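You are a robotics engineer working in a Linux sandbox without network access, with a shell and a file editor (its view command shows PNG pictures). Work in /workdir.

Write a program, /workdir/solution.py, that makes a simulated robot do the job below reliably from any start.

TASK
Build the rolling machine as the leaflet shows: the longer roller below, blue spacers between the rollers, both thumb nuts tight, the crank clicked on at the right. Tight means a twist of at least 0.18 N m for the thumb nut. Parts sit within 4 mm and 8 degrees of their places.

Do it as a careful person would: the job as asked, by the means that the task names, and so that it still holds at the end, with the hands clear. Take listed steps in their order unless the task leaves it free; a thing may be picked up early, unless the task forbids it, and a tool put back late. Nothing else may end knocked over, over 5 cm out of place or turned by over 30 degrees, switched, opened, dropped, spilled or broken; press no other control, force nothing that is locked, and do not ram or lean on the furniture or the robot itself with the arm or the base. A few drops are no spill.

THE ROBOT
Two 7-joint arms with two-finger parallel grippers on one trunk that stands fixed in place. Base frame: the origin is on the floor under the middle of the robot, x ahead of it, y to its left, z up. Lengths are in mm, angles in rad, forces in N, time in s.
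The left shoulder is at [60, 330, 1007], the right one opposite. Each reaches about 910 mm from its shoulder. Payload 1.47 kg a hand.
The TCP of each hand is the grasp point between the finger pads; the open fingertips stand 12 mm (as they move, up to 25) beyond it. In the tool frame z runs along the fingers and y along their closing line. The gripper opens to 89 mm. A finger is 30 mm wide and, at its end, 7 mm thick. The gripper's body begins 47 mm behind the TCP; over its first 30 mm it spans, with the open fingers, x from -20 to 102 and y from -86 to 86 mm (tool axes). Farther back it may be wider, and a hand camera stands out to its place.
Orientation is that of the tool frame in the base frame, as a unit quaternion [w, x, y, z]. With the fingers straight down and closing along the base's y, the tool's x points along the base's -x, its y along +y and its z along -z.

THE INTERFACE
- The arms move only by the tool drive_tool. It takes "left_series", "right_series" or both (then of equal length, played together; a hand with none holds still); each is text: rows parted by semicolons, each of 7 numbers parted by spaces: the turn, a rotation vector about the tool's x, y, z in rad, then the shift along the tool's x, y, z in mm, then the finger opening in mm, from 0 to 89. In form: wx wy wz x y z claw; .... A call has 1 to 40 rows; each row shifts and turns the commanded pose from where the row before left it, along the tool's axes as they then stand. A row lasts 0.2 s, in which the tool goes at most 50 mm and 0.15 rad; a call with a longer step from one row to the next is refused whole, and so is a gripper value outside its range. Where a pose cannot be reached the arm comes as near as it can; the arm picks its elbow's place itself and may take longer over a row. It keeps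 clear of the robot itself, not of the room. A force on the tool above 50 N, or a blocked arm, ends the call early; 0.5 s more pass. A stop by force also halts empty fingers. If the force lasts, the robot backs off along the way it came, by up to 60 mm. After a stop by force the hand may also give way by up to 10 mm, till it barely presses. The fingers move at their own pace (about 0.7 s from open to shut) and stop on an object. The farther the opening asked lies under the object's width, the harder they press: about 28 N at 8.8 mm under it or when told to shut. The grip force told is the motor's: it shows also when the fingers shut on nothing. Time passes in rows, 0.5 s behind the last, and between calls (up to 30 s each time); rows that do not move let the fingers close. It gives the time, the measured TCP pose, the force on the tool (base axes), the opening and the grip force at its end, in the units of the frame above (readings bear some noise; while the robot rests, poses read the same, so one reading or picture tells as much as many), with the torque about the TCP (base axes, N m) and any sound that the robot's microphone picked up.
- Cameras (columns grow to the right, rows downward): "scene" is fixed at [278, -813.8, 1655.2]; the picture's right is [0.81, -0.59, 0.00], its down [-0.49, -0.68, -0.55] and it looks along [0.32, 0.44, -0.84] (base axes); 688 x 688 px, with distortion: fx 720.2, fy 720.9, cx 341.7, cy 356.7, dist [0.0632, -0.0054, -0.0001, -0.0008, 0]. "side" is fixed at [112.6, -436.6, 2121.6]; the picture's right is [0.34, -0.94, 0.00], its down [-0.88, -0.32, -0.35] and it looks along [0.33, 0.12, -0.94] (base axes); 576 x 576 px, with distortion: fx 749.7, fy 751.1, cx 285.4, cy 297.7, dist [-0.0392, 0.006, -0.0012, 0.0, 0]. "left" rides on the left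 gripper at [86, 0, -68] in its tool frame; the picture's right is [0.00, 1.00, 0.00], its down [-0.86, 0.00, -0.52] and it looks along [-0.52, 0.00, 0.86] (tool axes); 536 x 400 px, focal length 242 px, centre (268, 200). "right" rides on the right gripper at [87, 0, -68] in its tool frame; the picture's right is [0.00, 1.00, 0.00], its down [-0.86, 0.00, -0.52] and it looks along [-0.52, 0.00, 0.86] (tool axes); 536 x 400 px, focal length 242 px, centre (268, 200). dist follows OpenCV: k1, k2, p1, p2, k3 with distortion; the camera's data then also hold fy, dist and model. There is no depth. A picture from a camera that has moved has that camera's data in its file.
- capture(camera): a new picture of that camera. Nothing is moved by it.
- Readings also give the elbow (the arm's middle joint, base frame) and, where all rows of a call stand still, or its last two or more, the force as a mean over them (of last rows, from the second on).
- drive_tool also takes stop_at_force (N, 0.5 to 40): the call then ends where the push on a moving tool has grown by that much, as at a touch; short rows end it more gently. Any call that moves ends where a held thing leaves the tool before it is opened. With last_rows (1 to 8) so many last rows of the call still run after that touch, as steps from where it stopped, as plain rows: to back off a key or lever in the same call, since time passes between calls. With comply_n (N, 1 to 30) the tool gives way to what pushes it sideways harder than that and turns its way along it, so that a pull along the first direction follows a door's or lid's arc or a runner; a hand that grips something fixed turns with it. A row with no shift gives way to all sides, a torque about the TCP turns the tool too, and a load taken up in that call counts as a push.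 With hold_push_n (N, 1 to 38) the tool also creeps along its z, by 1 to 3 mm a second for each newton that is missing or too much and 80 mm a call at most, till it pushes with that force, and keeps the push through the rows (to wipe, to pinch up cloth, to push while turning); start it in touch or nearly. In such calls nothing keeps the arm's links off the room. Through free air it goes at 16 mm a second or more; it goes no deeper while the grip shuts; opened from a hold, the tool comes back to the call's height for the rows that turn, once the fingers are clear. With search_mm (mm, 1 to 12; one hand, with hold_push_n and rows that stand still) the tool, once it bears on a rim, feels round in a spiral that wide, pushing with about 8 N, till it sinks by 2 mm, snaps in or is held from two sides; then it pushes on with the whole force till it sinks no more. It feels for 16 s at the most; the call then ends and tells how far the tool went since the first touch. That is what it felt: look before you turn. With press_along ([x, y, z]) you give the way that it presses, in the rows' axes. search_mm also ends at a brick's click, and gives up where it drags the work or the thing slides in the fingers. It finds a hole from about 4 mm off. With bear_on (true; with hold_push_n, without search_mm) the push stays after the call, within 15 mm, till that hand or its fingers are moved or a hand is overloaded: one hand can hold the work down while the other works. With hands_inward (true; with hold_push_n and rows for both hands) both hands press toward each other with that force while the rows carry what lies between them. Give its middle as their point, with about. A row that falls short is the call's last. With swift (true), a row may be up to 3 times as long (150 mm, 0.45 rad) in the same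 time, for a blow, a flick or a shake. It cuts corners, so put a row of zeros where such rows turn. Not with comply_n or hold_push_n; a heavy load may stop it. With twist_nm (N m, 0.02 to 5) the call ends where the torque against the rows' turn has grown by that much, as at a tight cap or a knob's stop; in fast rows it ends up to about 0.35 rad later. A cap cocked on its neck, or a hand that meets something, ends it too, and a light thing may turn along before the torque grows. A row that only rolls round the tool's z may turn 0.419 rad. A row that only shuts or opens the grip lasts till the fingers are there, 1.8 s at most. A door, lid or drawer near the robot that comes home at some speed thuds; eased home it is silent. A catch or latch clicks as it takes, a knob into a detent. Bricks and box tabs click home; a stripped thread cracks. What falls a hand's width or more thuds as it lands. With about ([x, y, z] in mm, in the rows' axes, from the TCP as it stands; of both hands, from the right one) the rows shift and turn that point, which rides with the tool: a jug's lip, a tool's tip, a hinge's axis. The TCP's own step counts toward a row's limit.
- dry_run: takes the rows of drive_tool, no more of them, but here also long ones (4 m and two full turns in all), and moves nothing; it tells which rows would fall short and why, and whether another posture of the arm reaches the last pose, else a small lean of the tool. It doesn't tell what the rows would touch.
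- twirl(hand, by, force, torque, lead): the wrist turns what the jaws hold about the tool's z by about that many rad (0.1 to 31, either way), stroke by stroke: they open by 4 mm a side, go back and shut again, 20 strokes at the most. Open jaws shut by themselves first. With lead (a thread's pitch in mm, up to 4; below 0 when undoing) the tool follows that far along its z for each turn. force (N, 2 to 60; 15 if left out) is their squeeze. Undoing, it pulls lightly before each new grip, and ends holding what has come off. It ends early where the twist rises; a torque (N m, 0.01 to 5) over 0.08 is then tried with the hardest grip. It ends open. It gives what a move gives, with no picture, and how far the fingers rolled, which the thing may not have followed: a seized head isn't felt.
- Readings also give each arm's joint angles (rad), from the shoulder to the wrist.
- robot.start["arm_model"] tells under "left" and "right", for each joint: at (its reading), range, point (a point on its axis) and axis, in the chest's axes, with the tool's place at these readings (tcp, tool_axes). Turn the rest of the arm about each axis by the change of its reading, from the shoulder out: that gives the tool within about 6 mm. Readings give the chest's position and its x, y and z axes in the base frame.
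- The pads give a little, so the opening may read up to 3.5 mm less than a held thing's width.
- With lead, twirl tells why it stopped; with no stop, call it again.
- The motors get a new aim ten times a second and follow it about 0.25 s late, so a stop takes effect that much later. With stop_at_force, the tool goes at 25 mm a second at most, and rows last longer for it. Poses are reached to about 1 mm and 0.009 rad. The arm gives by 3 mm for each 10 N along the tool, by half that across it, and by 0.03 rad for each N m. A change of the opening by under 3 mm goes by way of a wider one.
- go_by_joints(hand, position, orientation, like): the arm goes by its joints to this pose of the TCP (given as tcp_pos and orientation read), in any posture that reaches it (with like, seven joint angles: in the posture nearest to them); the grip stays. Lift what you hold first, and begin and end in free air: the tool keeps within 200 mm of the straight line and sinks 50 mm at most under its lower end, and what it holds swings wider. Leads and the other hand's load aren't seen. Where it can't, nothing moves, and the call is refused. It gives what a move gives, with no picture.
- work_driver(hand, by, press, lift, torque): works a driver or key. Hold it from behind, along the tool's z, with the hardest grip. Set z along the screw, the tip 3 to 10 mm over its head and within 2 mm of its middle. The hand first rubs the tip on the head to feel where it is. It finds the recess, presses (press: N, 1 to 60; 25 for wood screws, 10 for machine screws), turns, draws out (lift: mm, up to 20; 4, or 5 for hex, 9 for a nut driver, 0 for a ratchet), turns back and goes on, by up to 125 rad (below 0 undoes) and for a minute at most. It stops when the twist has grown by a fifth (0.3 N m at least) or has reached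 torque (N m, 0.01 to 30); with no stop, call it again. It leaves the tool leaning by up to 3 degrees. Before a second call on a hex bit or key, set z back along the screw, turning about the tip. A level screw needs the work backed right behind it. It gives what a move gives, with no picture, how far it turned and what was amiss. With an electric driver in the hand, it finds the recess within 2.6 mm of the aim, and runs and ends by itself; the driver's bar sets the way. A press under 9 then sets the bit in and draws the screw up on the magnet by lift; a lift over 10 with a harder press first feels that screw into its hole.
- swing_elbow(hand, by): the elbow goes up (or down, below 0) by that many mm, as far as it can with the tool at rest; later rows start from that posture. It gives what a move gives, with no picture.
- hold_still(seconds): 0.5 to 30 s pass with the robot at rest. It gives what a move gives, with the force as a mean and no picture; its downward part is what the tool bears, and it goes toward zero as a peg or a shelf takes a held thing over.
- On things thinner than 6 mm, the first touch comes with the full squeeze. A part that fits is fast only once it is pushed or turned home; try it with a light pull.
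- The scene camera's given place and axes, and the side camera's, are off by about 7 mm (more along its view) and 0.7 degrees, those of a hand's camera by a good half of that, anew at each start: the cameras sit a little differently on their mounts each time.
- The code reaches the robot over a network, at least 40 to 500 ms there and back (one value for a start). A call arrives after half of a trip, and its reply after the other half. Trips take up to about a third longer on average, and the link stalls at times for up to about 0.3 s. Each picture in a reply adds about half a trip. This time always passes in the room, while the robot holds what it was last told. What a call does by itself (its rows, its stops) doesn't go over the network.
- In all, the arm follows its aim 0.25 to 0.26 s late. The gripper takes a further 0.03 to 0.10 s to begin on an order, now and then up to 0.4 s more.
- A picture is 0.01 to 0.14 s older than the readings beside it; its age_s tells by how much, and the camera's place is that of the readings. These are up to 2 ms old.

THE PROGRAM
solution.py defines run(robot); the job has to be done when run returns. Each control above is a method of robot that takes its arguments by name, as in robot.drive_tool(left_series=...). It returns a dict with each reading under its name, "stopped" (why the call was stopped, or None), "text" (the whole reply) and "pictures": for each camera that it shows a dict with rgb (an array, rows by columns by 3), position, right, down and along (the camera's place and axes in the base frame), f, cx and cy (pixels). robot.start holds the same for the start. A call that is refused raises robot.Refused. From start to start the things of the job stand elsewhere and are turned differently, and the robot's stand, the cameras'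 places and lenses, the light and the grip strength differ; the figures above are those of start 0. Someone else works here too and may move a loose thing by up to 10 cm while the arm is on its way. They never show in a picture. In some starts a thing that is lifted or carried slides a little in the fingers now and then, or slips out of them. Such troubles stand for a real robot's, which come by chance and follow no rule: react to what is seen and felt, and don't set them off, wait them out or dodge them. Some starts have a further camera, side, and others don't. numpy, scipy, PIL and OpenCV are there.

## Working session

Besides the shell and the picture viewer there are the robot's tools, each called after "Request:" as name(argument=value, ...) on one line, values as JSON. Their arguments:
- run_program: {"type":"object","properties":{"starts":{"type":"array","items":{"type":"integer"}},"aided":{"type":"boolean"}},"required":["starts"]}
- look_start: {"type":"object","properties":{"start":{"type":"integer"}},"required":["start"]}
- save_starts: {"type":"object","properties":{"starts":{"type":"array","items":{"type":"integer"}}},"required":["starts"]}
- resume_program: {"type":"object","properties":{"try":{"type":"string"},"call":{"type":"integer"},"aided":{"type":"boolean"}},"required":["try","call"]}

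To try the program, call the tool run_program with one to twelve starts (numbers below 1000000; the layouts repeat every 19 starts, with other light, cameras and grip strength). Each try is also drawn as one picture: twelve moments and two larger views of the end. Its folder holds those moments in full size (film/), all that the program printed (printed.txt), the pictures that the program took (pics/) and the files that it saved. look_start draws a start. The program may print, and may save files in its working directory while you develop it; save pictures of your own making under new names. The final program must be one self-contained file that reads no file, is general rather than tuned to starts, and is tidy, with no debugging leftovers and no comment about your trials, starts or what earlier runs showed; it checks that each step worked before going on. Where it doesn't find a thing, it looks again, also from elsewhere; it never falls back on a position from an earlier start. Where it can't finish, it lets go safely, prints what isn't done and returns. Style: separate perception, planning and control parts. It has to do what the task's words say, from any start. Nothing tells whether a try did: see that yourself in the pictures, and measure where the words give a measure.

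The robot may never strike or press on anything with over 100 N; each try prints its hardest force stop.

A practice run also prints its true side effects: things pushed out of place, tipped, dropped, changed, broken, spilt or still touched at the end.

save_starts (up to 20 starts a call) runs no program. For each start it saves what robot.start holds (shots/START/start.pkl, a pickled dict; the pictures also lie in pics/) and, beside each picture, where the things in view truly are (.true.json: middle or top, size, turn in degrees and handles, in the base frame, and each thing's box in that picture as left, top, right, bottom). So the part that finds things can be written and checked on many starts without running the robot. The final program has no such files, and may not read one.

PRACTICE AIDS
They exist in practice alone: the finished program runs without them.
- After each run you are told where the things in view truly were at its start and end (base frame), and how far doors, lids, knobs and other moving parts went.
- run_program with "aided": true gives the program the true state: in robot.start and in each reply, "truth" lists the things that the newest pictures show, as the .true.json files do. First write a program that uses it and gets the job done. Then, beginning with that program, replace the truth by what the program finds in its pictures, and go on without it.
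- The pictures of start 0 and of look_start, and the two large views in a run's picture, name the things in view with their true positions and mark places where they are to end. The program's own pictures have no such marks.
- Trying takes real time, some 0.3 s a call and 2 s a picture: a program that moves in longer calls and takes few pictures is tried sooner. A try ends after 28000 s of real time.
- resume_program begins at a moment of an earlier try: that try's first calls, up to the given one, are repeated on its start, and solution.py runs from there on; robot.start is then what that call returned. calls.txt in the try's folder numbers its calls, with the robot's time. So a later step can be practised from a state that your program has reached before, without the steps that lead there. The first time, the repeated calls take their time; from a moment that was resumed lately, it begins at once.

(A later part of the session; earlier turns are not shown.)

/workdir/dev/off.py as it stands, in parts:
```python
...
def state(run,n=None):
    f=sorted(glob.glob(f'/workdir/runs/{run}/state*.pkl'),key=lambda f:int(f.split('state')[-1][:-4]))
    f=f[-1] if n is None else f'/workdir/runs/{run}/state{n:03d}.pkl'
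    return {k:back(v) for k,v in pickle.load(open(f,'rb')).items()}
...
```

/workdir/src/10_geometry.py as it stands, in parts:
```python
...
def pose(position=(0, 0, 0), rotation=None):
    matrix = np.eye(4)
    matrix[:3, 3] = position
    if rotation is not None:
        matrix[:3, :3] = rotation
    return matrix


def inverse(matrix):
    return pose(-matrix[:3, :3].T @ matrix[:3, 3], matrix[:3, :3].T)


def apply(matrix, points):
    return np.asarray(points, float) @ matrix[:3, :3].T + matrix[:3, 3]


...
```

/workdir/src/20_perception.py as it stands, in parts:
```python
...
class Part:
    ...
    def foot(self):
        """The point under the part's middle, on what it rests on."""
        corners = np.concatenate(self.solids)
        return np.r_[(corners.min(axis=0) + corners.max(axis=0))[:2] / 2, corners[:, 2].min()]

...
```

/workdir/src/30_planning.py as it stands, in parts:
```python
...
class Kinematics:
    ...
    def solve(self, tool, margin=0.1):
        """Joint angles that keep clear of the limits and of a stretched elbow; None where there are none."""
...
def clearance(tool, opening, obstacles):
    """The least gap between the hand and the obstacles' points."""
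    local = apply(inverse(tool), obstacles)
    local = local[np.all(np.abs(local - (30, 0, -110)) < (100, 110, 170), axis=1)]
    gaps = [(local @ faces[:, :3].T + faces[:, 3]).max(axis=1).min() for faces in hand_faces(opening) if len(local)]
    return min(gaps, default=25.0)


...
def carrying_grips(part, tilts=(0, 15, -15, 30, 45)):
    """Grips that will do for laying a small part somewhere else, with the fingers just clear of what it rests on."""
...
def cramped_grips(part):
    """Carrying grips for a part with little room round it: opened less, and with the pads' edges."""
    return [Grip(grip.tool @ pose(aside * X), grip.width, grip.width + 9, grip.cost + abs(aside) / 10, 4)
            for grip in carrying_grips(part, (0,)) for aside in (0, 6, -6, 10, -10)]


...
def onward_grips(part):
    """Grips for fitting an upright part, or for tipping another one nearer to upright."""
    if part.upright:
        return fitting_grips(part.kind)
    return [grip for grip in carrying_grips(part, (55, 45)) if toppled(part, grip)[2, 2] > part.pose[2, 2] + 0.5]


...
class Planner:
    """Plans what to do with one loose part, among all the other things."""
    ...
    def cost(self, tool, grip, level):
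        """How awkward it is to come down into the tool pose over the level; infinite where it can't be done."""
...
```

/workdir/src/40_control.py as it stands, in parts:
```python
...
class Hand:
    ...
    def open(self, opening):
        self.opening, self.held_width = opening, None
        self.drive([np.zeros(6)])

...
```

Request:
run_program(starts=[25,27,28,30,31,32,33,34], aided=true)

```text
start 25: the program ran to its end; ended at 868 s after 350 calls; force stops 0; side effects: none; picture: runs/015_start25/film.png
truly, at the start (base frame, mm): drive roller middle [444.0, -39.0, 762.0], turned -174.0 degrees; plain roller middle [512.0, -22.0, 762.0], turned -174.0 degrees; bridge plate middle [591.0, -14.0, 764.0], turned -84.0 degrees; feed plate middle [685.0, -4.0, 768.0], turned -84.0 degrees; gap spacer middle [352.0, -393.0, 747.0], turned -92.0 degrees; pressure block middle [430.0, -242.0, 749.0], turned -75.0 degrees; gap spacer middle [443.0, -498.0, 747.0], turned -91.0 degrees; pressure block middle [359.0, -300.0, 749.0], turned 159.0 degrees; crank middle [620.0, -522.0, 761.0], turned -119.0 degrees; thumb nut middle [422.0, -426.0, 747.0], turned -118.0 degrees; thumb nut middle [497.0, -521.0, 747.0], turned -120.0 degrees
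truly, at the end (base frame, mm): drive roller middle [560.0, -258.0, 810.0], turned 180.0 degrees; plain roller middle [560.0, -249.0, 840.0], turned 180.0 degrees; bridge plate middle [560.0, -249.0, 871.0], turned -90.0 degrees; feed plate middle [507.0, -250.0, 826.0], turned -90.0 degrees; gap spacer middle [560.0, -333.0, 825.0], turned -90.0 degrees; pressure block middle [560.0, -333.0, 856.0], turned -90.0 degrees; gap spacer middle [560.0, -167.0, 825.0], turned -89.0 degrees; pressure block middle [560.0, -167.0, 856.0], turned 90.0 degrees; crank middle [559.0, -367.0, 789.0], turned 180.0 degrees; thumb nut middle [579.0, -167.0, 882.0], turned -121.0 degrees; thumb nut middle [541.0, -333.0, 882.0], turned -119.0 degrees; roof spot middle [360.0, 325.0, 746.0], turned -90.0 degrees; roof spot middle [360.0, 265.0, 746.0], turned -90.0 degrees; roof spot middle [420.0, 325.0, 746.0], turned -90.0 degrees; roof spot middle [420.0, 265.0, 746.0], turned -90.0 degrees; roof spot middle [360.0, 205.0, 746.0], turned -90.0 degrees
The machine is built.

start 27: the program ran to its end; ended at 883 s after 361 calls; force stops 0; side effects: none; picture: runs/015_start27/film.png
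truly, at the start (base frame, mm): drive roller middle [424.0, -29.0, 762.0], turned -176.0 degrees; plain roller middle [493.0, -14.0, 762.0], turned -176.0 degrees; bridge plate middle [572.0, -8.0, 764.0], turned -86.0 degrees; feed plate middle [667.0, 0.0, 768.0], turned -86.0 degrees; gap spacer middle [364.0, -414.0, 747.0], turned -92.0 degrees; pressure block middle [324.0, -454.0, 749.0], turned -120.0 degrees; gap spacer middle [465.0, -521.0, 747.0], turned -126.0 degrees; pressure block middle [550.0, -536.0, 749.0], turned -67.0 degrees; crank middle [640.0, -520.0, 761.0], turned -100.0 degrees; thumb nut middle [375.0, -527.0, 747.0], turned -70.0 degrees; thumb nut middle [567.0, -441.0, 747.0], turned -90.0 degrees
truly, at the end (base frame, mm): drive roller middle [560.0, -258.0, 810.0], turned 180.0 degrees; plain roller middle [560.0, -250.0, 840.0], turned 180.0 degrees; bridge plate middle [561.0, -249.0, 871.0], turned -90.0 degrees; feed plate middle [507.0, -249.0, 826.0], turned -90.0 degrees; gap spacer middle [560.0, -167.0, 825.0], turned -90.0 degrees; pressure block middle [560.0, -167.0, 856.0], turned -90.0 degrees; gap spacer middle [560.0, -333.0, 825.0], turned -90.0 degrees; pressure block middle [560.0, -333.0, 856.0], turned -90.0 degrees; crank middle [560.0, -367.0, 789.0], turned 180.0 degrees; thumb nut middle [579.0, -167.0, 882.0], turned -88.0 degrees; thumb nut middle [541.0, -333.0, 882.0], turned -94.0 degrees; roof spot middle [360.0, 325.0, 746.0], turned -90.0 degrees; roof spot middle [360.0, 265.0, 746.0], turned -90.0 degrees; roof spot middle [420.0, 325.0, 746.0], turned -90.0 degrees; roof spot middle [420.0, 265.0, 746.0], turned -90.0 degrees; roof spot middle [360.0, 205.0, 746.0], turned -90.0 degrees
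The feed plate: the arm doesn't get there.
The machine is built.

start 28: the program ran to its end; ended at 649 s after 304 calls; force stops 0; side effects: roller block1 is still touched; picture: runs/015_start28/film.png
truly, at the start (base frame, mm): drive roller middle [390.0, 3.0, 762.0], turned -175.0 degrees; plain roller middle [459.0, 18.0, 762.0], turned -175.0 degrees; bridge plate middle [538.0, 25.0, 764.0], turned -85.0 degrees; feed plate middle [633.0, 33.0, 768.0], turned -85.0 degrees; gap spacer middle [342.0, -376.0, 747.0], turned -87.0 degrees; pressure block middle [404.0, -379.0, 749.0], turned 173.0 degrees; gap spacer middle [393.0, -421.0, 747.0], turned -76.0 degrees; pressure block middle [404.0, -154.0, 749.0], turned -112.0 degrees; crank middle [561.0, -448.0, 761.0], turned -112.0 degrees; thumb nut middle [421.0, -472.0, 747.0], turned -78.0 degrees; thumb nut middle [456.0, -568.0, 747.0], turned -3.0 degrees; parts rack middle [521.0, 23.0, 750.0], turned -85.0 degrees; chimney middle [505.0, 198.0, 771.0], turned -90.0 degrees; roof spot middle [420.0, 205.0, 746.0], turned -90.0 degrees; roof spot middle [360.0, 205.0, 746.0], turned -90.0 degrees; window panel middle [515.0, 229.0, 767.0], turned -90.0 degrees
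truly, at the end (base frame, mm): drive roller middle [560.0, -261.0, 810.0], turned -180.0 degrees; plain roller middle [561.0, -250.0, 840.0], turned -180.0 degrees; bridge plate middle [538.0, 25.0, 764.0], turned -85.0 degrees; feed plate middle [633.0, 33.0, 768.0], turned -85.0 degrees; gap spacer middle [560.0, -167.0, 825.0], turned -90.0 degrees; pressure block middle [560.0, -167.0, 856.0], turned -90.0 degrees; gap spacer middle [560.0, -333.0, 825.0], turned -90.0 degrees; pressure block middle [477.0, -192.0, 802.0], turned 65.0 degrees; crank middle [561.0, -448.0, 761.0], turned -112.0 degrees; thumb nut middle [421.0, -472.0, 747.0], turned -78.0 degrees; thumb nut middle [456.0, -568.0, 747.0], turned -3.0 degrees; parts rack middle [521.0, 23.0, 750.0], turned -85.0 degrees; leaflet middle [824.0, -343.0, 873.0], turned -90.0 degrees; roof spot middle [360.0, 325.0, 746.0], turned -90.0 degrees; roof spot middle [360.0, 265.0, 746.0], turned -90.0 degrees; roof spot middle [420.0, 325.0, 746.0], turned -90.0 degrees
The right pressure block: it slipped out of the fingers.
The right pressure block: the hand met something.
The right pressure block: the hand met something.
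The right pressure block: the hand met something.
The right pressure block: the hand met something.
The right pressure block: the hand met something.
The right pressure block: the hand met something.
The right pressure block: the hand met something.
Stopped: the right pressure block can't be fitted.
Stopped: the hand met something.
Not done: right pressure block, bridge plate, left thumb nut, right thumb nut, feed plate, crank.

start 30: the program ran to its end; ended at 683 s after 306 calls; force stops 0; side effects: none; picture: runs/015_start30/film.png
truly, at the start (base frame, mm): drive roller middle [371.0, -117.0, 762.0], turned -171.0 degrees; plain roller middle [439.0, -97.0, 762.0], turned -171.0 degrees; bridge plate middle [517.0, -85.0, 764.0], turned -81.0 degrees; feed plate middle [611.0, -70.0, 768.0], turned -81.0 degrees; gap spacer middle [402.0, -411.0, 747.0], turned -54.0 degrees; pressure block middle [573.0, -463.0, 749.0], turned -115.0 degrees; gap spacer middle [307.0, -444.0, 747.0], turned -114.0 degrees; pressure block middle [291.0, -239.0, 749.0], turned -175.0 degrees; crank middle [512.0, -523.0, 761.0], turned -83.0 degrees; thumb nut middle [383.0, -515.0, 747.0], turned -41.0 degrees; thumb nut middle [510.0, -630.0, 747.0], turned 153.0 degrees; chimney middle [455.0, 148.0, 771.0], turned -90.0 degrees; parts rack middle [500.0, -87.0, 750.0], turned -81.0 degrees; picket fence middle [535.0, 166.0, 772.0], turned -90.0 degrees; little toadstool middle [597.0, 150.0, 773.0], turned -90.0 degrees; window panel middle [465.0, 179.0, 767.0], turned -90.0 degrees
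truly, at the end (base frame, mm): drive roller middle [510.0, -309.0, 810.0], turned 180.0 degrees; plain roller middle [510.0, -302.0, 840.0], turned -180.0 degrees; bridge plate middle [517.0, -85.0, 764.0], turned -81.0 degrees; feed plate middle [611.0, -70.0, 768.0], turned -81.0 degrees; gap spacer middle [510.0, -217.0, 825.0], turned 89.0 degrees; pressure block middle [510.0, -217.0, 857.0], turned -90.0 degrees; gap spacer middle [510.0, -383.0, 825.0], turned -90.0 degrees; pressure block middle [430.0, -373.0, 749.0], turned 132.0 degrees; crank middle [512.0, -523.0, 761.0], turned -83.0 degrees; thumb nut middle [383.0, -515.0, 747.0], turned -41.0 degrees; thumb nut middle [510.0, -630.0, 747.0], turned 153.0 degrees; door panel middle [465.0, 279.0, 776.0], turned -90.0 degrees; roof spot middle [370.0, 275.0, 746.0], turned -90.0 degrees; roof spot middle [310.0, 215.0, 746.0], turned -90.0 degrees; roof spot middle [370.0, 215.0, 746.0], turned -90.0 degrees; window panel middle [465.0, 229.0, 767.0], turned -90.0 degrees
The right pressure block: it slipped out of the fingers.
The right pressure block: it slipped out of the fingers.
The right pressure block: none is known that can be taken.
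The right pressure block: none is known that can be taken.
The right pressure block: none is known that can be taken.
The right pressure block: none is known that can be taken.
The right pressure block: none is known that can be taken.
The right pressure block: none is known that can be taken.
Stopped: the right pressure block can't be fitted.
Not done: right pressure block, bridge plate, left thumb nut, right thumb nut, feed plate, crank.

start 31: the program ran to its end; ended at 938 s after 373 calls; force stops 0; side effects: none; picture: runs/015_start31/film.png
truly, at the start (base frame, mm): drive roller middle [460.0, -108.0, 762.0], turned 180.0 degrees; plain roller middle [531.0, -99.0, 762.0], turned 180.0 degrees; bridge plate middle [610.0, -100.0, 764.0], turned -90.0 degrees; feed plate middle [705.0, -100.0, 768.0], turned -90.0 degrees; gap spacer middle [408.0, -463.0, 747.0], turned -95.0 degrees; pressure block middle [390.0, -319.0, 749.0], turned -146.0 degrees; gap spacer middle [429.0, -510.0, 747.0], turned -99.0 degrees; pressure block middle [726.0, -252.0, 749.0], turned -67.0 degrees; crank middle [688.0, -555.0, 761.0], turned -72.0 degrees; thumb nut middle [387.0, -635.0, 747.0], turned -18.0 degrees; thumb nut middle [509.0, -632.0, 747.0], turned -98.0 degrees; chimney middle [505.0, 148.0, 771.0], turned -90.0 degrees; parts rack middle [592.0, -99.0, 750.0], turned -90.0 degrees; roof spot middle [360.0, 155.0, 746.0], turned -90.0 degrees; roof spot middle [420.0, 155.0, 746.0], turned -90.0 degrees; window panel middle [515.0, 179.0, 767.0], turned -90.0 degrees
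truly, at the end (base frame, mm): drive roller middle [560.0, -308.0, 810.0], turned 180.0 degrees; plain roller middle [560.0, -299.0, 840.0], turned -180.0 degrees; bridge plate middle [560.0, -301.0, 871.0], turned -90.0 degrees; feed plate middle [507.0, -300.0, 826.0], turned -90.0 degrees; gap spacer middle [560.0, -217.0, 825.0], turned -90.0 degrees; pressure block middle [560.0, -383.0, 857.0], turned -90.0 degrees; gap spacer middle [560.0, -383.0, 825.0], turned -90.0 degrees; pressure block middle [560.0, -217.0, 857.0], turned 90.0 degrees; crank middle [559.0, -417.0, 789.0], turned 180.0 degrees; thumb nut middle [579.0, -217.0, 882.0], turned -23.0 degrees; thumb nut middle [541.0, -383.0, 882.0], turned -99.0 degrees; roof spot middle [360.0, 275.0, 746.0], turned -90.0 degrees; roof spot middle [360.0, 215.0, 746.0], turned -90.0 degrees; roof spot middle [420.0, 275.0, 746.0], turned -90.0 degrees; door panel middle [515.0, 279.0, 776.0], turned -90.0 degrees; roof spot middle [420.0, 215.0, 746.0], turned -90.0 degrees
The drive roller: none is known that can be taken.
The machine is built.

start 32: the program ran to its end; ended at 1540 s after 515 calls; force stops 0; side effects: none; picture: runs/015_start32/film.png
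truly, at the start (base frame, mm): drive roller middle [427.0, 28.0, 762.0], turned 159.0 degrees; plain roller middle [496.0, 12.0, 762.0], turned 159.0 degrees; bridge plate middle [570.0, -16.0, 764.0], turned -111.0 degrees; feed plate middle [658.0, -50.0, 768.0], turned -111.0 degrees; gap spacer middle [453.0, -390.0, 747.0], turned -68.0 degrees; pressure block middle [725.0, -463.0, 749.0], turned 92.0 degrees; gap spacer middle [405.0, -379.0, 747.0], turned -134.0 degrees; pressure block middle [439.0, -275.0, 749.0], turned -177.0 degrees; crank middle [643.0, -477.0, 761.0], turned -58.0 degrees; thumb nut middle [354.0, -579.0, 747.0], turned -116.0 degrees; thumb nut middle [438.0, -513.0, 747.0], turned 81.0 degrees
truly, at the end (base frame, mm): drive roller middle [560.0, -259.0, 810.0], turned 180.0 degrees; plain roller middle [560.0, -250.0, 840.0], turned 180.0 degrees; bridge plate middle [561.0, -251.0, 871.0], turned -90.0 degrees; feed plate middle [507.0, -249.0, 826.0], turned -90.0 degrees; gap spacer middle [560.0, -333.0, 825.0], turned 90.0 degrees; pressure block middle [560.0, -167.0, 857.0], turned 90.0 degrees; gap spacer middle [560.0, -167.0, 825.0], turned -91.0 degrees; pressure block middle [560.0, -333.0, 857.0], turned 90.0 degrees; crank middle [528.0, -426.0, 750.0], turned 83.0 degrees; thumb nut middle [579.0, -167.0, 882.0], turned -55.0 degrees; thumb nut middle [541.0, -333.0, 882.0], turned 82.0 degrees; roof spot middle [360.0, 325.0, 746.0], turned -90.0 degrees; roof spot middle [360.0, 265.0, 746.0], turned -90.0 degrees; roof spot middle [420.0, 325.0, 746.0], turned -90.0 degrees; roof spot middle [420.0, 265.0, 746.0], turned -90.0 degrees; roof spot middle [360.0, 205.0, 746.0], turned -90.0 degrees
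The right pressure block: it slipped out of the fingers.
The left thumb nut: it slipped out of the fingers.
The crank: it slipped out of the fingers.
The crank: none is known that can be taken.
The crank: none is known that can be taken.
The crank: none is known that can be taken.
The crank: none is known that can be taken.
The crank: none is known that can be taken.
The crank: none is known that can be taken.
The crank: none is known that can be taken.
Stopped: the crank can't be fitted.
Not done: crank.

start 33: the program ran to its end; ended at 1400 s after 516 calls; force stops 0; side effects: none; picture: runs/015_start33/film.png
truly, at the start (base frame, mm): drive roller middle [486.0, -83.0, 762.0], turned 172.0 degrees; plain roller middle [556.0, -83.0, 762.0], turned 172.0 degrees; bridge plate middle [635.0, -93.0, 764.0], turned -97.0 degrees; feed plate middle [729.0, -105.0, 768.0], turned -97.0 degrees; gap spacer middle [520.0, -440.0, 747.0], turned -9.0 degrees; pressure block middle [699.0, -354.0, 749.0], turned -162.0 degrees; gap spacer middle [459.0, -574.0, 747.0], turned -126.0 degrees; pressure block middle [516.0, -370.0, 749.0], turned 178.0 degrees; crank middle [690.0, -454.0, 761.0], turned -83.0 degrees; thumb nut middle [474.0, -497.0, 747.0], turned -111.0 degrees; thumb nut middle [552.0, -533.0, 747.0], turned 30.0 degrees; roof spot middle [410.0, 155.0, 746.0], turned -90.0 degrees; chimney middle [555.0, 148.0, 771.0], turned -90.0 degrees; roof spot middle [470.0, 155.0, 746.0], turned -90.0 degrees; parts rack middle [617.0, -91.0, 750.0], turned -97.0 degrees
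truly, at the end (base frame, mm): drive roller middle [611.0, -309.0, 810.0], turned 180.0 degrees; plain roller middle [611.0, -301.0, 840.0], turned 180.0 degrees; bridge plate middle [610.0, -301.0, 871.0], turned -90.0 degrees; feed plate middle [557.0, -300.0, 826.0], turned -90.0 degrees; gap spacer middle [610.0, -217.0, 825.0], turned 90.0 degrees; pressure block middle [610.0, -217.0, 856.0], turned -90.0 degrees; gap spacer middle [610.0, -383.0, 825.0], turned -90.0 degrees; pressure block middle [610.0, -383.0, 856.0], turned 90.0 degrees; crank middle [573.0, -442.0, 750.0], turned -62.0 degrees; thumb nut middle [629.0, -217.0, 882.0], turned -112.0 degrees; thumb nut middle [591.0, -383.0, 882.0], turned 31.0 degrees; roof spot middle [410.0, 275.0, 746.0], turned -90.0 degrees; roof spot middle [410.0, 215.0, 746.0], turned -90.0 degrees; roof spot middle [470.0, 275.0, 746.0], turned -90.0 degrees; roof spot middle [470.0, 215.0, 746.0], turned -90.0 degrees; roof spot middle [410.0, 155.0, 746.0], turned -90.0 degrees
The right pressure block: it slipped out of the fingers.
The crank: it slipped out of the fingers.
The crank: none is known that can be taken.
The crank: none is known that can be taken.
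The crank: none is known that can be taken.
The crank: none is known that can be taken.
The crank: none is known that can be taken.
The crank: none is known that can be taken.
The crank: none is known that can be taken.
Stopped: the crank can't be fitted.
Not done: crank.

start 34: the program ran to its end; ended at 999 s after 368 calls; force stops 0; side effects: none; picture: runs/015_start34/film.png
truly, at the start (base frame, mm): drive roller middle [426.0, -85.0, 762.0], turned -161.0 degrees; plain roller middle [489.0, -54.0, 762.0], turned -161.0 degrees; bridge plate middle [564.0, -28.0, 764.0], turned -71.0 degrees; feed plate middle [654.0, 2.0, 768.0], turned -71.0 degrees; gap spacer middle [392.0, -417.0, 747.0], turned -93.0 degrees; pressure block middle [515.0, -367.0, 749.0], turned -52.0 degrees; gap spacer middle [459.0, -567.0, 747.0], turned -128.0 degrees; pressure block middle [544.0, -502.0, 749.0], turned -140.0 degrees; crank middle [619.0, -507.0, 761.0], turned -87.0 degrees; thumb nut middle [491.0, -446.0, 747.0], turned -76.0 degrees; thumb nut middle [605.0, -584.0, 747.0], turned -167.0 degrees; parts rack middle [547.0, -34.0, 750.0], turned -71.0 degrees; chimney middle [555.0, 198.0, 771.0], turned -90.0 degrees; roof spot middle [470.0, 205.0, 746.0], turned -90.0 degrees; roof spot middle [410.0, 205.0, 746.0], turned -90.0 degrees; window panel middle [565.0, 229.0, 767.0], turned -90.0 degrees
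truly, at the end (base frame, mm): drive roller middle [610.0, -258.0, 810.0], turned -180.0 degrees; plain roller middle [610.0, -249.0, 840.0], turned -180.0 degrees; bridge plate middle [609.0, -249.0, 871.0], turned -90.0 degrees; feed plate middle [557.0, -249.0, 826.0], turned -90.0 degrees; gap spacer middle [610.0, -333.0, 825.0], turned -90.0 degrees; pressure block middle [610.0, -333.0, 856.0], turned -90.0 degrees; pressure block middle [610.0, -167.0, 856.0], turned -90.0 degrees; crank middle [610.0, -367.0, 789.0], turned 177.0 degrees; thumb nut middle [629.0, -167.0, 882.0], turned -81.0 degrees; thumb nut middle [591.0, -333.0, 882.0], turned -129.0 degrees; roof spot middle [410.0, 325.0, 746.0], turned -90.0 degrees; roof spot middle [410.0, 265.0, 746.0], turned -90.0 degrees; roof spot middle [410.0, 205.0, 746.0], turned -90.0 degrees; roof spot middle [470.0, 325.0, 746.0], turned -90.0 degrees; roof spot middle [470.0, 265.0, 746.0], turned -90.0 degrees; roof spot middle [470.0, 205.0, 746.0], turned -90.0 degrees
The right pressure block: none is known that can be taken.
The machine is built.
```

```bash
cd /workdir; sed -n '/STEP (pressure block -1/,$p' runs/015_start28/log.txt | grep -v SHOW | sed -E 's/ M \([^)]*\)//; s/ q \[[^]]*\]//' | cut -c1-210 | awk '!/SHOT/' | sed -n '1,75p'
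```

```text
STEP (pressure block -1)
  plan pressure block <[ 403.6 -153.   739.6] [  0.    0.  158.6]> <[ 403.6 -153.   771.5] [ 33.3 176.9   0. ]> 14 30
      #163 drive_tool 10  t 276.20 (403.30 -152.90 840.40) F (-0.20 0.60 -0.20) w 29.80 0.00  
  seen pressure block 0.95 0.87 <[ 0.3 -0.  -0.1] [0.  0.  0.5]>
      #165 drive_tool 4 {'stop_at_force': 8.0} t 278.60 (404.30 -154.30 801.70) F (-0.40 -0.10 0.20) w 29.80 0.20  
  seen pressure block 0.98 0.93 <[-0.   0.1 -0.2] [ 0.   0.  -0.7]>
      #167 drive_tool 1 {'stop_at_force': 8.0} t 280.00 (404.40 -152.70 795.40) F (0.70 0.00 0.40) w 29.80 0.10  
      #168 drive_tool 1 {'stop_at_force': 8.0} t 280.80 (404.00 -151.60 795.50) F (0.10 0.50 0.40) w 29.80 0.00  
      #169 drive_tool 3 {'stop_at_force': 5} t 282.30 (402.60 -152.70 772.60) F (0.00 0.10 -0.80) w 29.80 0.10  
      #170 drive_tool 1 {'stop_at_force': 8.0} t 283.10 (403.00 -152.70 771.40) F (0.50 -0.50 -0.50) w 29.80 0.00  
      #171 drive_tool 1  t 284.10 (403.00 -152.70 771.40) F (0.00 0.00 -0.30) w 14.10 27.50  
  gripped 14.10 <[-0.4 -0.1  0.1] [ 0.1 -0.   0.1]>
      #172 drive_tool 3 {'stop_at_force': 12} t 285.80 (403.60 -153.70 795.10) F (0.70 -1.00 -0.80) w 14.10 27.80  
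      #173 drive_tool 4 {'stop_at_force': 8.0} t 287.90 (402.40 -153.00 827.20) F (-0.60 -0.30 0.90) w 0.00 22.30 stopped in row 4 (right hand): the held thing left the tool; the commanded pose is now the measu
MISHAP pressure block -1 it slipped out of the fingers
      #174 drive_tool 1  t 288.90 (402.50 -153.20 827.30) F (0.10 -0.10 -0.30) w 20.20 0.10  
      #175 drive_tool 34  t 296.40 (559.40 -383.90 898.90) F (-0.20 -0.20 0.10) w 88.70 0.10  
  presence pressure block -1 0.07
      #177 drive_tool 6  t 299.30 (491.40 -552.50 957.30) F (-0.20 0.20 -0.80) w 88.70 0.00  
      #179 drive_tool 13  t 303.60 (520.50 -494.80 942.20) F (0.20 -0.50 0.30) w 88.70 0.00  
      #181 drive_tool 5  t 305.40 (379.80 -493.60 969.70) F (-0.50 -0.20 -0.70) w 88.70 0.00  
      #183 drive_tool 7  t 307.80 (379.40 -265.50 970.60) F (-0.10 0.40 0.20) w 88.70 0.10  
      #185 drive_tool 7  t 310.10 (401.30 -48.90 960.60) F (0.40 0.00 -0.70) w 88.70 0.00  
      #187 drive_tool 4  t 311.90 (511.90 -48.50 936.00) F (0.00 -0.50 0.10) w 88.70 0.10  
      #189 drive_tool 7  t 314.20 (574.80 -263.00 970.50) F (-0.20 0.10 -0.20) w 88.70 0.00  
survey ((pressure block <[ 472.8 -200.4  746.5] [51.7 91.4 91.4]> 0.69))
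  plan pressure block <[ 472.8 -200.4  746.5] [51.7 91.4 91.4]> <[ 469.9 -202.1  768.6] [-142.8  -39.6  -74.4]> 24 40 <[ 486.6 -498.8  760.1] [118.3 120.4  15.8]> <[ 488.9 -498.7  739.9] [-0. -0. 91.]>
      #191 drive_tool 7  t 346.60 (470.70 -203.30 859.50) F (-0.80 0.30 -0.10) w 39.80 0.10  
      #192 drive_tool 9 {'stop_at_force': 8.0} t 350.50 (470.30 -202.90 942.10) F (0.50 -0.50 -0.70) w 39.80 0.00  
      #193 drive_tool 5  t 352.80 (460.20 -349.50 1071.20) F (0.10 -0.20 -0.20) w 39.80 0.10  
      #194 go_by_joints 1  t 356.20 (460.10 -349.00 1069.50) F (0.40 -0.40 0.70) w 39.80 0.10  
      #195 drive_tool 10  t 358.90 (468.40 -203.80 860.90) F (0.00 -0.30 -0.50) w 39.80 0.10  
      #196 drive_tool 3 {'stop_at_force': 8.0} t 360.40 (471.00 -201.80 838.10) F (-0.50 0.20 0.30) w 39.80 0.10  
  seen pressure block 0.62 0.91 <[-6.9  5.   9.4] [-70.8  70.8 -68.3]>
      #198 drive_tool 1 {'stop_at_force': 15} t 362.90 (471.10 -201.60 838.50) F (-0.10 -0.60 -0.10) w 39.80 0.10  
  plan pressure block <[ 484.4 -201.5  751.5] [-92.9  50.3  92.9]> <[ 475.9 -196.3  771. ] [-159.3  -47.4  -42.7]> 18 34 <[ 480.9 -494.6  751.8] [ 21.1  88.2 -21.1]> <[ 480.9 -494.6  751.8] [ 21.1  88.2 -21.1]>
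      #199 drive_tool 3 {'stop_at_force': 8.0} t 372.90 (471.10 -201.50 861.00) F (-0.10 0.30 -0.40) w 34.00 0.10  
      #200 drive_tool 4  t 374.30 (476.30 -195.40 861.80) F (0.50 0.30 0.80) w 34.00 0.10  
      #201 drive_tool 3 {'stop_at_force': 8.0} t 375.80 (476.30 -195.80 842.40) F (-0.60 0.00 0.20) w 34.00 0.00  
  seen pressure block 0.61 0.95 <[ 0.  -0.2  0.6] [ 1.3  0.  -0. ]>
      #203 drive_tool 5 {'stop_at_force': 8.0} t 378.80 (476.70 -194.70 831.20) F (-2.90 -1.20 4.70) w 34.90 1.00 stopped in row 3 (right hand): the force on the tool changed by as much as was asked; the comman
MISHAP pressure block -1 the hand met something
      #204 drive_tool 2 {'stop_at_force': 15} t 379.90 (475.40 -196.00 841.20) F (0.30 0.30 0.80) w 33.90 0.00  
      #205 drive_tool 17  t 383.90 (559.50 -385.20 899.10) F (0.10 1.20 -0.20) w 89.00 0.00  
  presence pressure block -1 0.02
      #207 drive_tool 5  t 385.90 (484.30 -510.40 964.40) F (0.10 0.70 -0.10) w 89.00 0.00  
      #209 drive_tool 12  t 389.40 (511.70 -447.70 945.50) F (0.50 -0.50 0.60) w 89.00 0.00  
      #211 drive_tool 5  t 391.20 (371.10 -446.90 974.80) F (0.00 1.00 0.00) w 89.00 0.10  
      #213 drive_tool 7  t 393.50 (374.40 -220.70 975.40) F (0.40 0.40 0.00) w 89.00 0.00  
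      #215 drive_tool 7  t 395.80 (393.60 -2.90 966.90) F (0.20 -0.10 0.30) w 89.00 0.00  
      #217 drive_tool 4  t 397.40 (503.30 -1.60 940.00) F (0.00 -0.20 0.00) w 89.00 0.00  
      #219 drive_tool 7  t 399.80 (565.60 -220.00 975.20) F (1.10 -0.50 -0.20) w 89.00 0.00  
survey ((pressure block <[ 473.2 -200.2  746.3] [50.5 92.7 92.7]> 0.66))
  plan pressure block <[ 473.2 -200.2  746.3] [50.5 92.7 92.7]> <[ 470.4 -202.1  768.4] [-141.6  -41.8  -73.7]> 24 40 <[ 486.6 -498.8  760.1] [116.4 122.4  16.1]> <[ 488.9 -498.7  739.9] [ 0.  -0.  92.9]>
      #221 drive_tool 7  t 432.10 (470.70 -201.00 861.40) F (-0.40 -0.10 0.60) w 39.60 0.10  
      #222 drive_tool 3 {'stop_at_force': 8.0} t 433.70 (470.70 -202.60 837.60) F (-0.70 -0.50 0.00) w 39.60 0.10  
  seen pressure block 0.75 0.72 <[-10.2   5.    8.5] [-68.7  68.7 -69.7]>
      #224 drive_tool 1 {'stop_at_force': 15} t 436.30 (470.50 -202.60 837.60) F (0.50 0.30 0.10) w 39.60 0.10  
  plan pressure block <[ 485.8 -204.2  751.4] [-92.2  51.   92.2]> <[ 475.7 -199.9  770.4] [-149.9  -43.1  -62.1]> 18 34 <[ 496.9 -502.9  751.8] [-111.7   27.8  111.7]> <[ 496.9 -502.9  751.8] [-111.7   27.8  1
      #225 drive_tool 3 {'stop_at_force': 8.0} t 446.30 (468.60 -203.00 861.50) F (-0.30 0.60 0.70) w 33.70 0.00  
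      #226 drive_tool 2  t 447.30 (474.80 -200.70 862.10) F (0.10 -0.20 0.20) w 33.70 0.00  
      #227 drive_tool 3 {'stop_at_force': 8.0} t 448.80 (475.50 -199.20 840.50) F (0.00 -0.30 0.20) w 33.70 0.10  
  seen pressure block 0.60 0.95 <[-0.1 -0.4 -0. ] [-2.1  0.   0. ]>
      #229 drive_tool 4 {'stop_at_force': 8.0} t 452.30 (475.00 -199.60 825.00) F (-1.50 -1.10 0.80) w 33.70 0.00 stopped in row 3 (right hand): the force on the tool changed by as much as was asked; the comman
MISHAP pressure block -1 the hand met something
      #230 drive_tool 2 {'stop_at_force': 15} t 453.50 (476.10 -199.50 840.30) F (0.50 -0.50 0.30) w 33.70 0.00  
      #231 drive_tool 18  t 459.10 (559.30 -384.30 900.60) F (0.40 0.60 0.50) w 88.90 0.10  
  presence pressure block -1 0.03
      #233 drive_tool 7  t 462.30 (477.10 -583.20 967.30) F (0.30 -0.40 -0.30) w 88.90 0.10  
      #235 drive_tool 12  t 466.30 (503.70 -523.80 952.60) F (0.00 0.10 -0.50) w 88.90 0.10  
      #237 drive_tool 5  t 468.40 (364.00 -524.60 978.80) F (0.00 0.10 -0.50) w 88.90 0.00  
      #239 drive_tool 7  t 470.80 (363.40 -292.20 981.30) F (-0.30 -0.10 0.20) w 88.90 0.10  
      #241 drive_tool 7  t 473.10 (385.40 -78.90 969.40) F (0.30 0.20 -0.60) w 88.90 0.10  
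      #243 drive_tool 4  t 474.80 (494.60 -78.80 946.50) F (0.40 -0.20 -0.50) w 88.90 0.10  
      #245 drive_tool 7  t 477.10 (559.30 -294.50 982.00) F (-1.10 0.00 0.00) w 88.90 0.00  
```

```bash
cd /workdir; for s in 30 32 33; do echo == $s; grep -v SHOW runs/015_start$s/log.txt | sed -E 's/ M \([^)]*\)//; s/ q \[[^]]*\]//' | awk '/MISHAP.*slipped/{print p2; print p1} /MISHAP|survey|plan .*(crank|pressure)|STEP|laid/{print} {p2=p1;p1=$0}' | sed -n '/STEP (pressure block -1/,$p' | cut -c1-230 | uniq | head -32; done
```

```text
== 30
STEP (pressure block -1)
  plan pressure block <[ 290.3 -238.8  740.2] [ 0.   0.  95.2]> <[ 290.3 -238.8  772.1] [121.4 132.9   0. ]> 14 30
      #173 drive_tool 4 {'stop_at_force': 8.0} t 289.70 (290.10 -239.20 834.00) F (-0.40 0.70 -1.30) w 13.60 21.60  
      #174 drive_tool 13  t 293.10 (497.90 -378.10 936.40) F (-0.80 -1.10 -0.80) w 0.00 16.90 stopped in row 13 (right hand): the held thing left the tool; the commanded pose is now the measured one {'heard': 'thud', 'stopped in r
MISHAP pressure block -1 it slipped out of the fingers
survey ((pressure block <[ 425.  -328.1  740.1] [ 0.   0.  34.7]> 0.68))
  plan pressure block <[ 425.  -328.1  740.1] [ 0.   0.  34.7]> <[ 421.6 -323.2  771.4] [143.3 -75.   38.4]> 24 40 <[ 439.2 -549.7  740.5] [ 0.   0.  64.7]> <[ 439.2 -549.7  740.5] [ 0.   0.  64.7]>
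      #203 drive_tool 5 {'stop_at_force': 8.0} t 363.00 (421.30 -323.00 846.00) F (0.00 -0.60 -0.50) w 23.80 21.70  
      #204 drive_tool 7  t 365.70 (430.10 -503.20 833.60) F (-0.30 -0.30 -0.90) w 0.00 16.50 stopped in row 7 (right hand): the held thing left the tool; the commanded pose is now the measured one {'stopped in row 7 (right hand)':
MISHAP pressure block -1 it slipped out of the fingers
survey ((pressure block <[ 429.3 -372.4  740.1] [ 0.   0.  42.8]> 0.76))
MISHAP pressure block -1 none is known that can be taken
survey ((pressure block <[ 429.3 -372.2  740. ] [ 0.   0.  41.1]> 0.78))
MISHAP pressure block -1 none is known that can be taken
survey ((pressure block <[ 429.3 -372.3  740. ] [ 0.   0.  42.9]> 0.81))
MISHAP pressure block -1 none is known that can be taken
survey ((pressure block <[ 429.5 -371.9  740.1] [ 0.   0.  41.2]> 0.81))
MISHAP pressure block -1 none is known that can be taken
survey ((pressure block <[ 429.2 -372.5  740.1] [ 0.   0.  41.7]> 0.76))
MISHAP pressure block -1 none is known that can be taken
survey ((pressure block <[ 429.3 -372.2  739.8] [ 0.   0.  40.5]> 0.79))
MISHAP pressure block -1 none is known that can be taken
== 32
STEP (pressure block -1)
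  plan pressure block <[ 438.5 -275.1  740. ] [ 0.   0.  93.5]> <[ 438.5 -275.1  771.9] [123.3 131.1   0. ]> 14 30
      #177 drive_tool 4 {'stop_at_force': 8.0} t 362.00 (439.00 -273.80 835.80) F (0.40 -0.30 -0.30) w 14.10 25.10  
      #178 drive_tool 13  t 364.60 (507.40 -307.10 914.70) F (-0.80 0.20 1.10) w 0.00 20.40 stopped in row 9 (right hand): the held thing left the tool; the commanded pose is now the measured one {'stopped in row 9 (right hand)': 
MISHAP pressure block -1 it slipped out of the fingers
survey ((pressure block <[ 467.2 -287.   740. ] [ 0.   0.  70.4]> 0.72))
  plan pressure block <[ 467.2 -287.   740. ] [ 0.   0.  70.4]> <[ 467.2 -287.   771.9] [147.1 103.8   0. ]> 14 30
STEP (bridge plate 0)
STEP (thumb nut 1)
      #268 drive_tool 4 {'stop_at_force': 8.0} t 552.90 (354.60 -578.40 830.70) F (0.00 0.30 0.20) w 27.90 24.90  
      #269 drive_tool 17  t 555.40 (437.40 -375.00 832.80) F (0.20 2.10 1.70) w 0.00 19.30 stopped in row 9 (right hand): the held thing left the tool; the commanded pose is now the measured one {'stopped in row 9 (right hand)': '
MISHAP thumb nut 1 it slipped out of the fingers
survey ((thumb nut <[ 386.1 -504.5  740.8] [0. 0. 0.]> 0.75) (thumb nut <[ 437.7 -512.1  740.9] [0. 0. 0.]> 0.62))
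STEP (thumb nut -1)
STEP (feed plate 0)
STEP (crank 0)
  plan crank <[ 631.6 -458.6  740.2] [  0.    0.  -57.6]> <[ 631.6 -458.6  767.2] [157.8 -86.7   0. ]> 22 38 <[ 521.8 -489.5  740.4] [  0.    0.  -27.6]> <[ 521.8 -489.5  740.4] [  0.    0.  -27.6]>
  laid 25.53
  plan crank <[ 521.8 -489.5  740.4] [  0.    0.  -27.6]> <[ 514.3 -485.6  771.2] [152.8 -37.5  63.3]> 22 40
      #400 drive_tool 4 {'stop_at_force': 8.0} t 1140.60 (514.30 -486.40 834.60) F (-0.20 0.10 -0.40) w 20.70 25.20  
      #401 drive_tool 15  t 1144.60 (559.10 -402.90 878.90) F (-0.40 -2.10 1.20) w 0.10 20.40 stopped in row 15 (right hand): the held thing left the tool; the commanded pose is now the measured one {'stopped in row 15 (right hand
MISHAP crank 0 it slipped out of the fingers
survey ((crank <[ 547.2 -448.4  751.4] [-74.1 -63.3  67.1]> 0.50))
MISHAP crank 0 none is known that can be taken
survey ((crank <[ 546.6 -448.6  751.5] [-74.3 -62.8  66.6]> 0.69))
MISHAP crank 0 none is known that can be taken
survey ((crank <[ 546.4 -448.3  751.5] [-74.4 -62.7  66.5]> 0.61))
MISHAP crank 0 none is known that can be taken
survey ((crank <[ 545.3 -448.9  751.4] [-74.9 -61.7  65.6]> 0.59))
MISHAP crank 0 none is known that can be taken
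survey ((crank <[ 547.2 -448.4  751.3] [-74.1 -63.2  67. ]> 0.52))
MISHAP crank 0 none is known that can be taken
== 33
STEP (pressure block -1)
  plan pressure block <[ 515.4 -370.9  740. ] [ 0.   0.  87.6]> <[ 509.5 -370.6  771.4] [173.2  -3.6  46.4]> 24 40 <[ 640.9 -550.8  740.3] [ 0.   0.  57.6]> <[ 640.9 -550.8  740.3] [ 0.   0.  57.6]>
  laid 14.14
  plan pressure block <[ 640.9 -550.8  740.3] [ 0.   0.  57.6]> <[ 640.9 -550.8  772.3] [157.7  86.8   0. ]> 14 30
      #216 drive_tool 4 {'stop_at_force': 8.0} t 389.70 (644.20 -549.70 835.30) F (-0.30 0.70 -0.20) w 14.30 23.40  
      #217 drive_tool 8  t 392.10 (609.50 -387.90 936.10) F (0.60 1.10 0.10) w 0.00 17.20 stopped in row 8 (right hand): the held thing left the tool; the commanded pose is now the measured one {'stopped in row 8 (right hand)': 't
MISHAP pressure block -1 it slipped out of the fingers
survey ((pressure block <[ 629.8 -478.5  740.2] [ 0.   0.  38.4]> 0.57))
  plan pressure block <[ 629.8 -478.5  740.2] [ 0.   0.  38.4]> <[ 629.8 -478.5  772.2] [170.   59.2   0. ]> 14 30
STEP (bridge plate 0)
STEP (thumb nut 1)
STEP (thumb nut -1)
STEP (feed plate 0)
STEP (crank 0)
  plan crank <[ 686.9 -434.2  739.9] [  0.    0.  -82.1]> <[ 686.9 -434.2  766.9] [ 135.8 -118.2    0. ]> 22 38 <[ 572.  -542.4  740.3] [  0.    0.  -22.1]> <[ 572.  -542.4  740.3] [  0.    0.  -22.1]>
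      #382 drive_tool 5 {'stop_at_force': 8.0} t 989.70 (688.10 -434.30 839.90) F (-0.10 -0.90 -0.40) w 21.60 23.00  
      #383 drive_tool 9  t 992.10 (572.40 -541.70 828.50) F (0.70 0.50 -0.10) w 0.20 18.40  
MISHAP crank 0 it slipped out of the fingers
survey ((crank <[ 543.9 -435.   751.7] [-78.8  49.9 -45.7]> 0.49))
  plan crank <[ 543.9 -435.   751.7] [-78.8  49.9 -45.7]> <[ 584.  -463.4  772. ] [-162.1  -40.9  -43.4]> 18 34 <[ 608.4 -576.6  751.4] [-72.2 -66.5  70.2]> <[ 608.4 -576.6  751.4] [-72.2 -66.5  70.2]>
MISHAP crank 0 none is known that can be taken
survey ((crank <[ 543.9 -434.6  751.5] [-78.8  50.1 -45.9]> 0.58))
  plan crank <[ 543.9 -434.6  751.5] [-78.8  50.1 -45.9]> <[ 583.9 -463.1  771.8] [-162.2  -40.6  -43.5]> 18 34 <[ 608.4 -576.7  751.4] [-72.3 -66.4  70.1]> <[ 608.4 -576.7  751.4] [-72.3 -66.4  70.1]>
MISHAP crank 0 none is known that can be taken
survey ((crank <[ 544.8 -433.6  751.6] [-78.3  51.  -46.8]> 0.50))
  plan crank <[ 544.8 -433.6  751.6] [-78.3  51.  -46.8]> <[ 584.2 -462.9  771.9] [-162.9  -38.9  -43.7]> 18 34 <[ 592.8 -582.   751.4] [-83.3 -42.3  46.6]> <[ 592.8 -582.   751.4] [-83.3 -42.3  46.6]>
MISHAP crank 0 none is known that can be taken
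survey ((crank <[ 543.7 -434.   751.4] [-78.4  50.7 -46.6]> 0.56))
  plan crank <[ 543.7 -434.   751.4] [-78.4  50.7 -46.6]> <[ 583.2 -463.1  771.7] [-162.7  -39.4  -43.6]> 18 34 <[ 608.1 -576.8  751.4] [-72.7 -65.7  69.4]> <[ 608.1 -576.8  751.4] [-72.7 -65.7  69.4]>
MISHAP crank 0 none is known that can be taken
survey ((crank <[ 544.1 -435.   751.6] [-78.7  50.1 -45.9]> 0.53))
  plan crank <[ 544.1 -435.   751.6] [-78.7  50.1 -45.9]> <[ 584.1 -463.4  771.9] [-162.3  -40.5  -43.5]> 18 34 <[ 608.3 -576.7  751.4] [-72.4 -66.4  70.1]> <[ 608.3 -576.7  751.4] [-72.4 -66.4  70.1]>
```

```bash
cd /workdir; sed -n '/STEP (crank/,$p' runs/015_start33/log.txt | grep -E "SHOT|seen|plan|survey|MISHAP|SHOW" | cut -c1-120 | head -24; echo; sed -n '/STEP (drive/,/STEP (spacer/p' runs/015_start31/log.txt | grep -E "seen|plan|survey|MISHAP" | cut -c1-200; grep parts runs/015_start31/log.txt | cut -c1-400; echo;  sed -n '/STEP (feed/,/STEP (crank/p' runs/015_start27/log.txt | grep -B6 MISHAP | cut -c1-330; grep -B4 -A2 "laid 14" runs/015_start33/log.txt | cut -c1-250
```

```text
  plan crank <[ 686.9 -434.2  739.9] [  0.    0.  -82.1]> <[ 686.9 -434.2  766.9] [ 135.8 -118.2    0. ]> 22 38 <[ 572. 
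      #373 SHOT 70
  seen crank 0.70 0.95 <[ 0.9 -0.   0.1] [ 0.   0.  -0.6]>
    SHOW 48
      #375 SHOT 71
  seen crank 0.60 0.94 <[0.  0.4 0.2] [ 0.   0.  -0.5]>
    SHOW 49
MISHAP crank 0 it slipped out of the fingers
      #386 SHOT 72
      #388 SHOT 73
      #390 SHOT 74
      #392 SHOT 75
      #394 SHOT 76
      #396 SHOT 77
      #398 SHOT 78
survey ((crank <[ 543.9 -435.   751.7] [-78.8  49.9 -45.7]> 0.49))
  plan crank <[ 543.9 -435.   751.7] [-78.8  49.9 -45.7]> <[ 584.  -463.4  772. ] [-162.1  -40.9  -43.4]> 18 34 <[ 608.4
      #400 SHOT 79
  seen crank
    SHOW 50
MISHAP crank 0 none is known that can be taken
      #404 SHOT 80
      #406 SHOT 81
      #408 SHOT 82

MISHAP drive roller 0 none is known that can be taken
survey ((drive roller <[461.3 -98.7 762.6] [ 0.   0.  -0.5]> 0.62))
  plan drive roller <[461.3 -98.7 762.6] [ 0.   0.  -0.5]> <[ 461.2 -103.3  779.8] [-119.8 -118.8  -15.8]> 28 46
  seen drive roller 0.79 0.92 <[-0.2  0.1 -0.2] [ 0.  0. -0.]>
  seen drive roller 0.80 0.87 <[-0.  -0.1 -0.4] [ 0.   0.  -0.1]>
parts ((bridge plate <[610.8 -99.7 759.8] [ 0.   0.  -0.6]> 0.85) (feed plate <[ 705.9 -100.8  759.6] [ 0.   0.  -0.7]> 0.79) (plain roller <[460.9 -98.4 761.7] [ 0.   0.  -0.5]> 0.68) (plain roller <[531.3 -98.8 761.3] [ 0.   0.  -0.5]> 0.38) (spacer <[ 430.  -509.3  740.6] [ 0.  0. -9.]> 0.90) (pressure block <[ 726.7 -252.7  740.1] [ 0.  0. 23.]> 0.85) (spacer <[ 408.7 -463.   740.4] [ 0.  0. -

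    SHOW 38
      #281 drive_tool 1 {'stop_at_force': 8.0} t 747.20 (672.10 -64.30 813.20) F (-0.20 0.30 -0.10) M (0.00 -0.03 0.02) w 20.20 0.10 q [ 0.3  0.7  0.2  1.5 -0.3  0.8  0.5]  
      #282 drive_tool 1 {'stop_at_force': 8.0} t 748.70 (672.50 -65.00 813.20) F (0.30 -1.50 0.10) M (0.00 -0.02 0.00) w 20.20 0.00 q [ 0.3  0.7  0.2  1.5 -0.3  0.8  0.5]  
      #283 drive_tool 3 {'stop_at_force': 5} t 750.20 (672.40 -65.50 791.30) F (-1.00 0.50 2.50) M (0.03 0.09 -0.01) w 20.20 0.10 q [ 0.3  0.8  0.2  1.5 -0.3  0.7  0.5]  
      #284 drive_tool 1 {'stop_at_force': 8.0} t 751.10 (672.90 -65.60 791.30) F (-1.30 0.50 4.00) M (-0.01 0.00 -0.03) w 20.20 0.10 q [ 0.3  0.8  0.2  1.5 -0.3  0.7  0.5]  
      #285 drive_tool 1 {'stop_at_force': 8.0} t 751.90 (673.70 -65.10 791.40) F (-2.20 -1.20 8.80) M (-0.07 0.15 -0.02) w 20.20 0.20 q [ 0.3  0.8  0.2  1.5 -0.3  0.7  0.5]  
MISHAP feed plate 0 the arm doesn't get there
      #199 drive_tool 5 {'stop_at_force': 8.0} t 364.60 (637.40 -547.00 794.30) F (0.90 0.60 -0.50) M (0.00 0.00 -0.04) w 23.80 23.00 q [-0.3  0.5 -0.1  2.  -0.7  0.1  0.8]  
      #200 drive_tool 1 {'stop_at_force': 8.0} t 365.40 (637.20 -548.60 795.40) F (-0.10 0.10 0.00) M (-0.02 -0.04 0.01) w 23.80 23.00 q [-0.3  0.5 -0.1  2.  -0.6  0.1  0.8]  
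      #201 drive_tool 1 {'stop_at_force': 8.0} t 366.30 (637.70 -546.90 795.40) F (-0.30 0.10 0.20) M (0.03 0.00 -0.01) w 23.80 22.70 q [-0.3  0.5 -0.1  2.  -0.6  0.1  0.8]  
      #202 drive_tool 17 {'stop_at_force': 4} t 369.00 (637.80 -546.60 782.00) F (-0.50 -0.30 0.50) M (-0.02 0.00 0.04) w 23.80 23.20 q [-0.3  0.6 -0.2  2.  -0.7  0.   0.8] stopped in row 10 (right hand): the force on the tool changed by as much as w
  laid 14.14
      #203 drive_tool 1  t 370.10 (636.80 -546.50 782.00) F (-0.40 0.10 -0.20) M (0.00 -0.04 0.00) w 30.50 0.00 q [-0.3  0.6 -0.2  2.  -0.7  0.   0.8]  
      #204 drive_tool 3 {'stop_at_force': 15} t 372.00 (638.30 -546.50 811.60) F (-0.30 -0.40 -0.80) M (0.01 0.01 -0.01) w 30.50 0.00 q [-0.3  0.5 -0.1  2.1 -0.6  0.1  0.8]  
```

```bash
cd /workdir; cat > dev/t45.py <<'E'
exec(open('/workdir/dev/off.py').read())
def P(p,r): return pose(p,Rotation.from_rotvec(np.radians(r)).as_matrix())
S=state('015_start32'); sc=S['scene']; K=S['kinematics']
part=Part('crank',P((546.6,-448.6,751.5),(-74.3,-62.8,66.6))); sc.loose=[part]
print(apply(inverse(sc.frame),part.foot), part.pose[:3,:3])
pl=Planner(K,sc,part)
for nm,gs in (('onward',onward_grips(part)),('carry',carrying_grips(part)),('cramped',cramped_grips(part))):
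    print(nm,len(gs))
    for g in gs:
        t=part.pose@g.tool
        print('  ',t[:3,3],t[:3,2],round(clearance(t,g.opening,pl.obstacles),1),K.solve(t) is not None,pl.cost(t,g,part.foot[2]))
E
python3 dev/t45.py
```

```text
[ -29.05 -176.27    0.07] [[ 0.12 -0.01 -0.99]
 [ 0.99 -0.05  0.12]
 [-0.05 -1.    0.  ]]
onward 2
   [ 514.19 -400.6   769.47] [ 0.81 -0.09 -0.57] -1.5 True inf
   [ 514.8  -400.67  771.07] [ 0.7  -0.08 -0.71] -7.4 True inf
carry 3
   [ 529.93 -402.43  771.84] [-0.5   0.06 -0.87] -9.9 False inf
   [ 532.9  -402.77  771.07] [-0.7   0.08 -0.71] -4.3 False inf
   [ 514.8  -400.67  771.07] [ 0.7  -0.08 -0.71] -7.4 True inf
cramped 0
```

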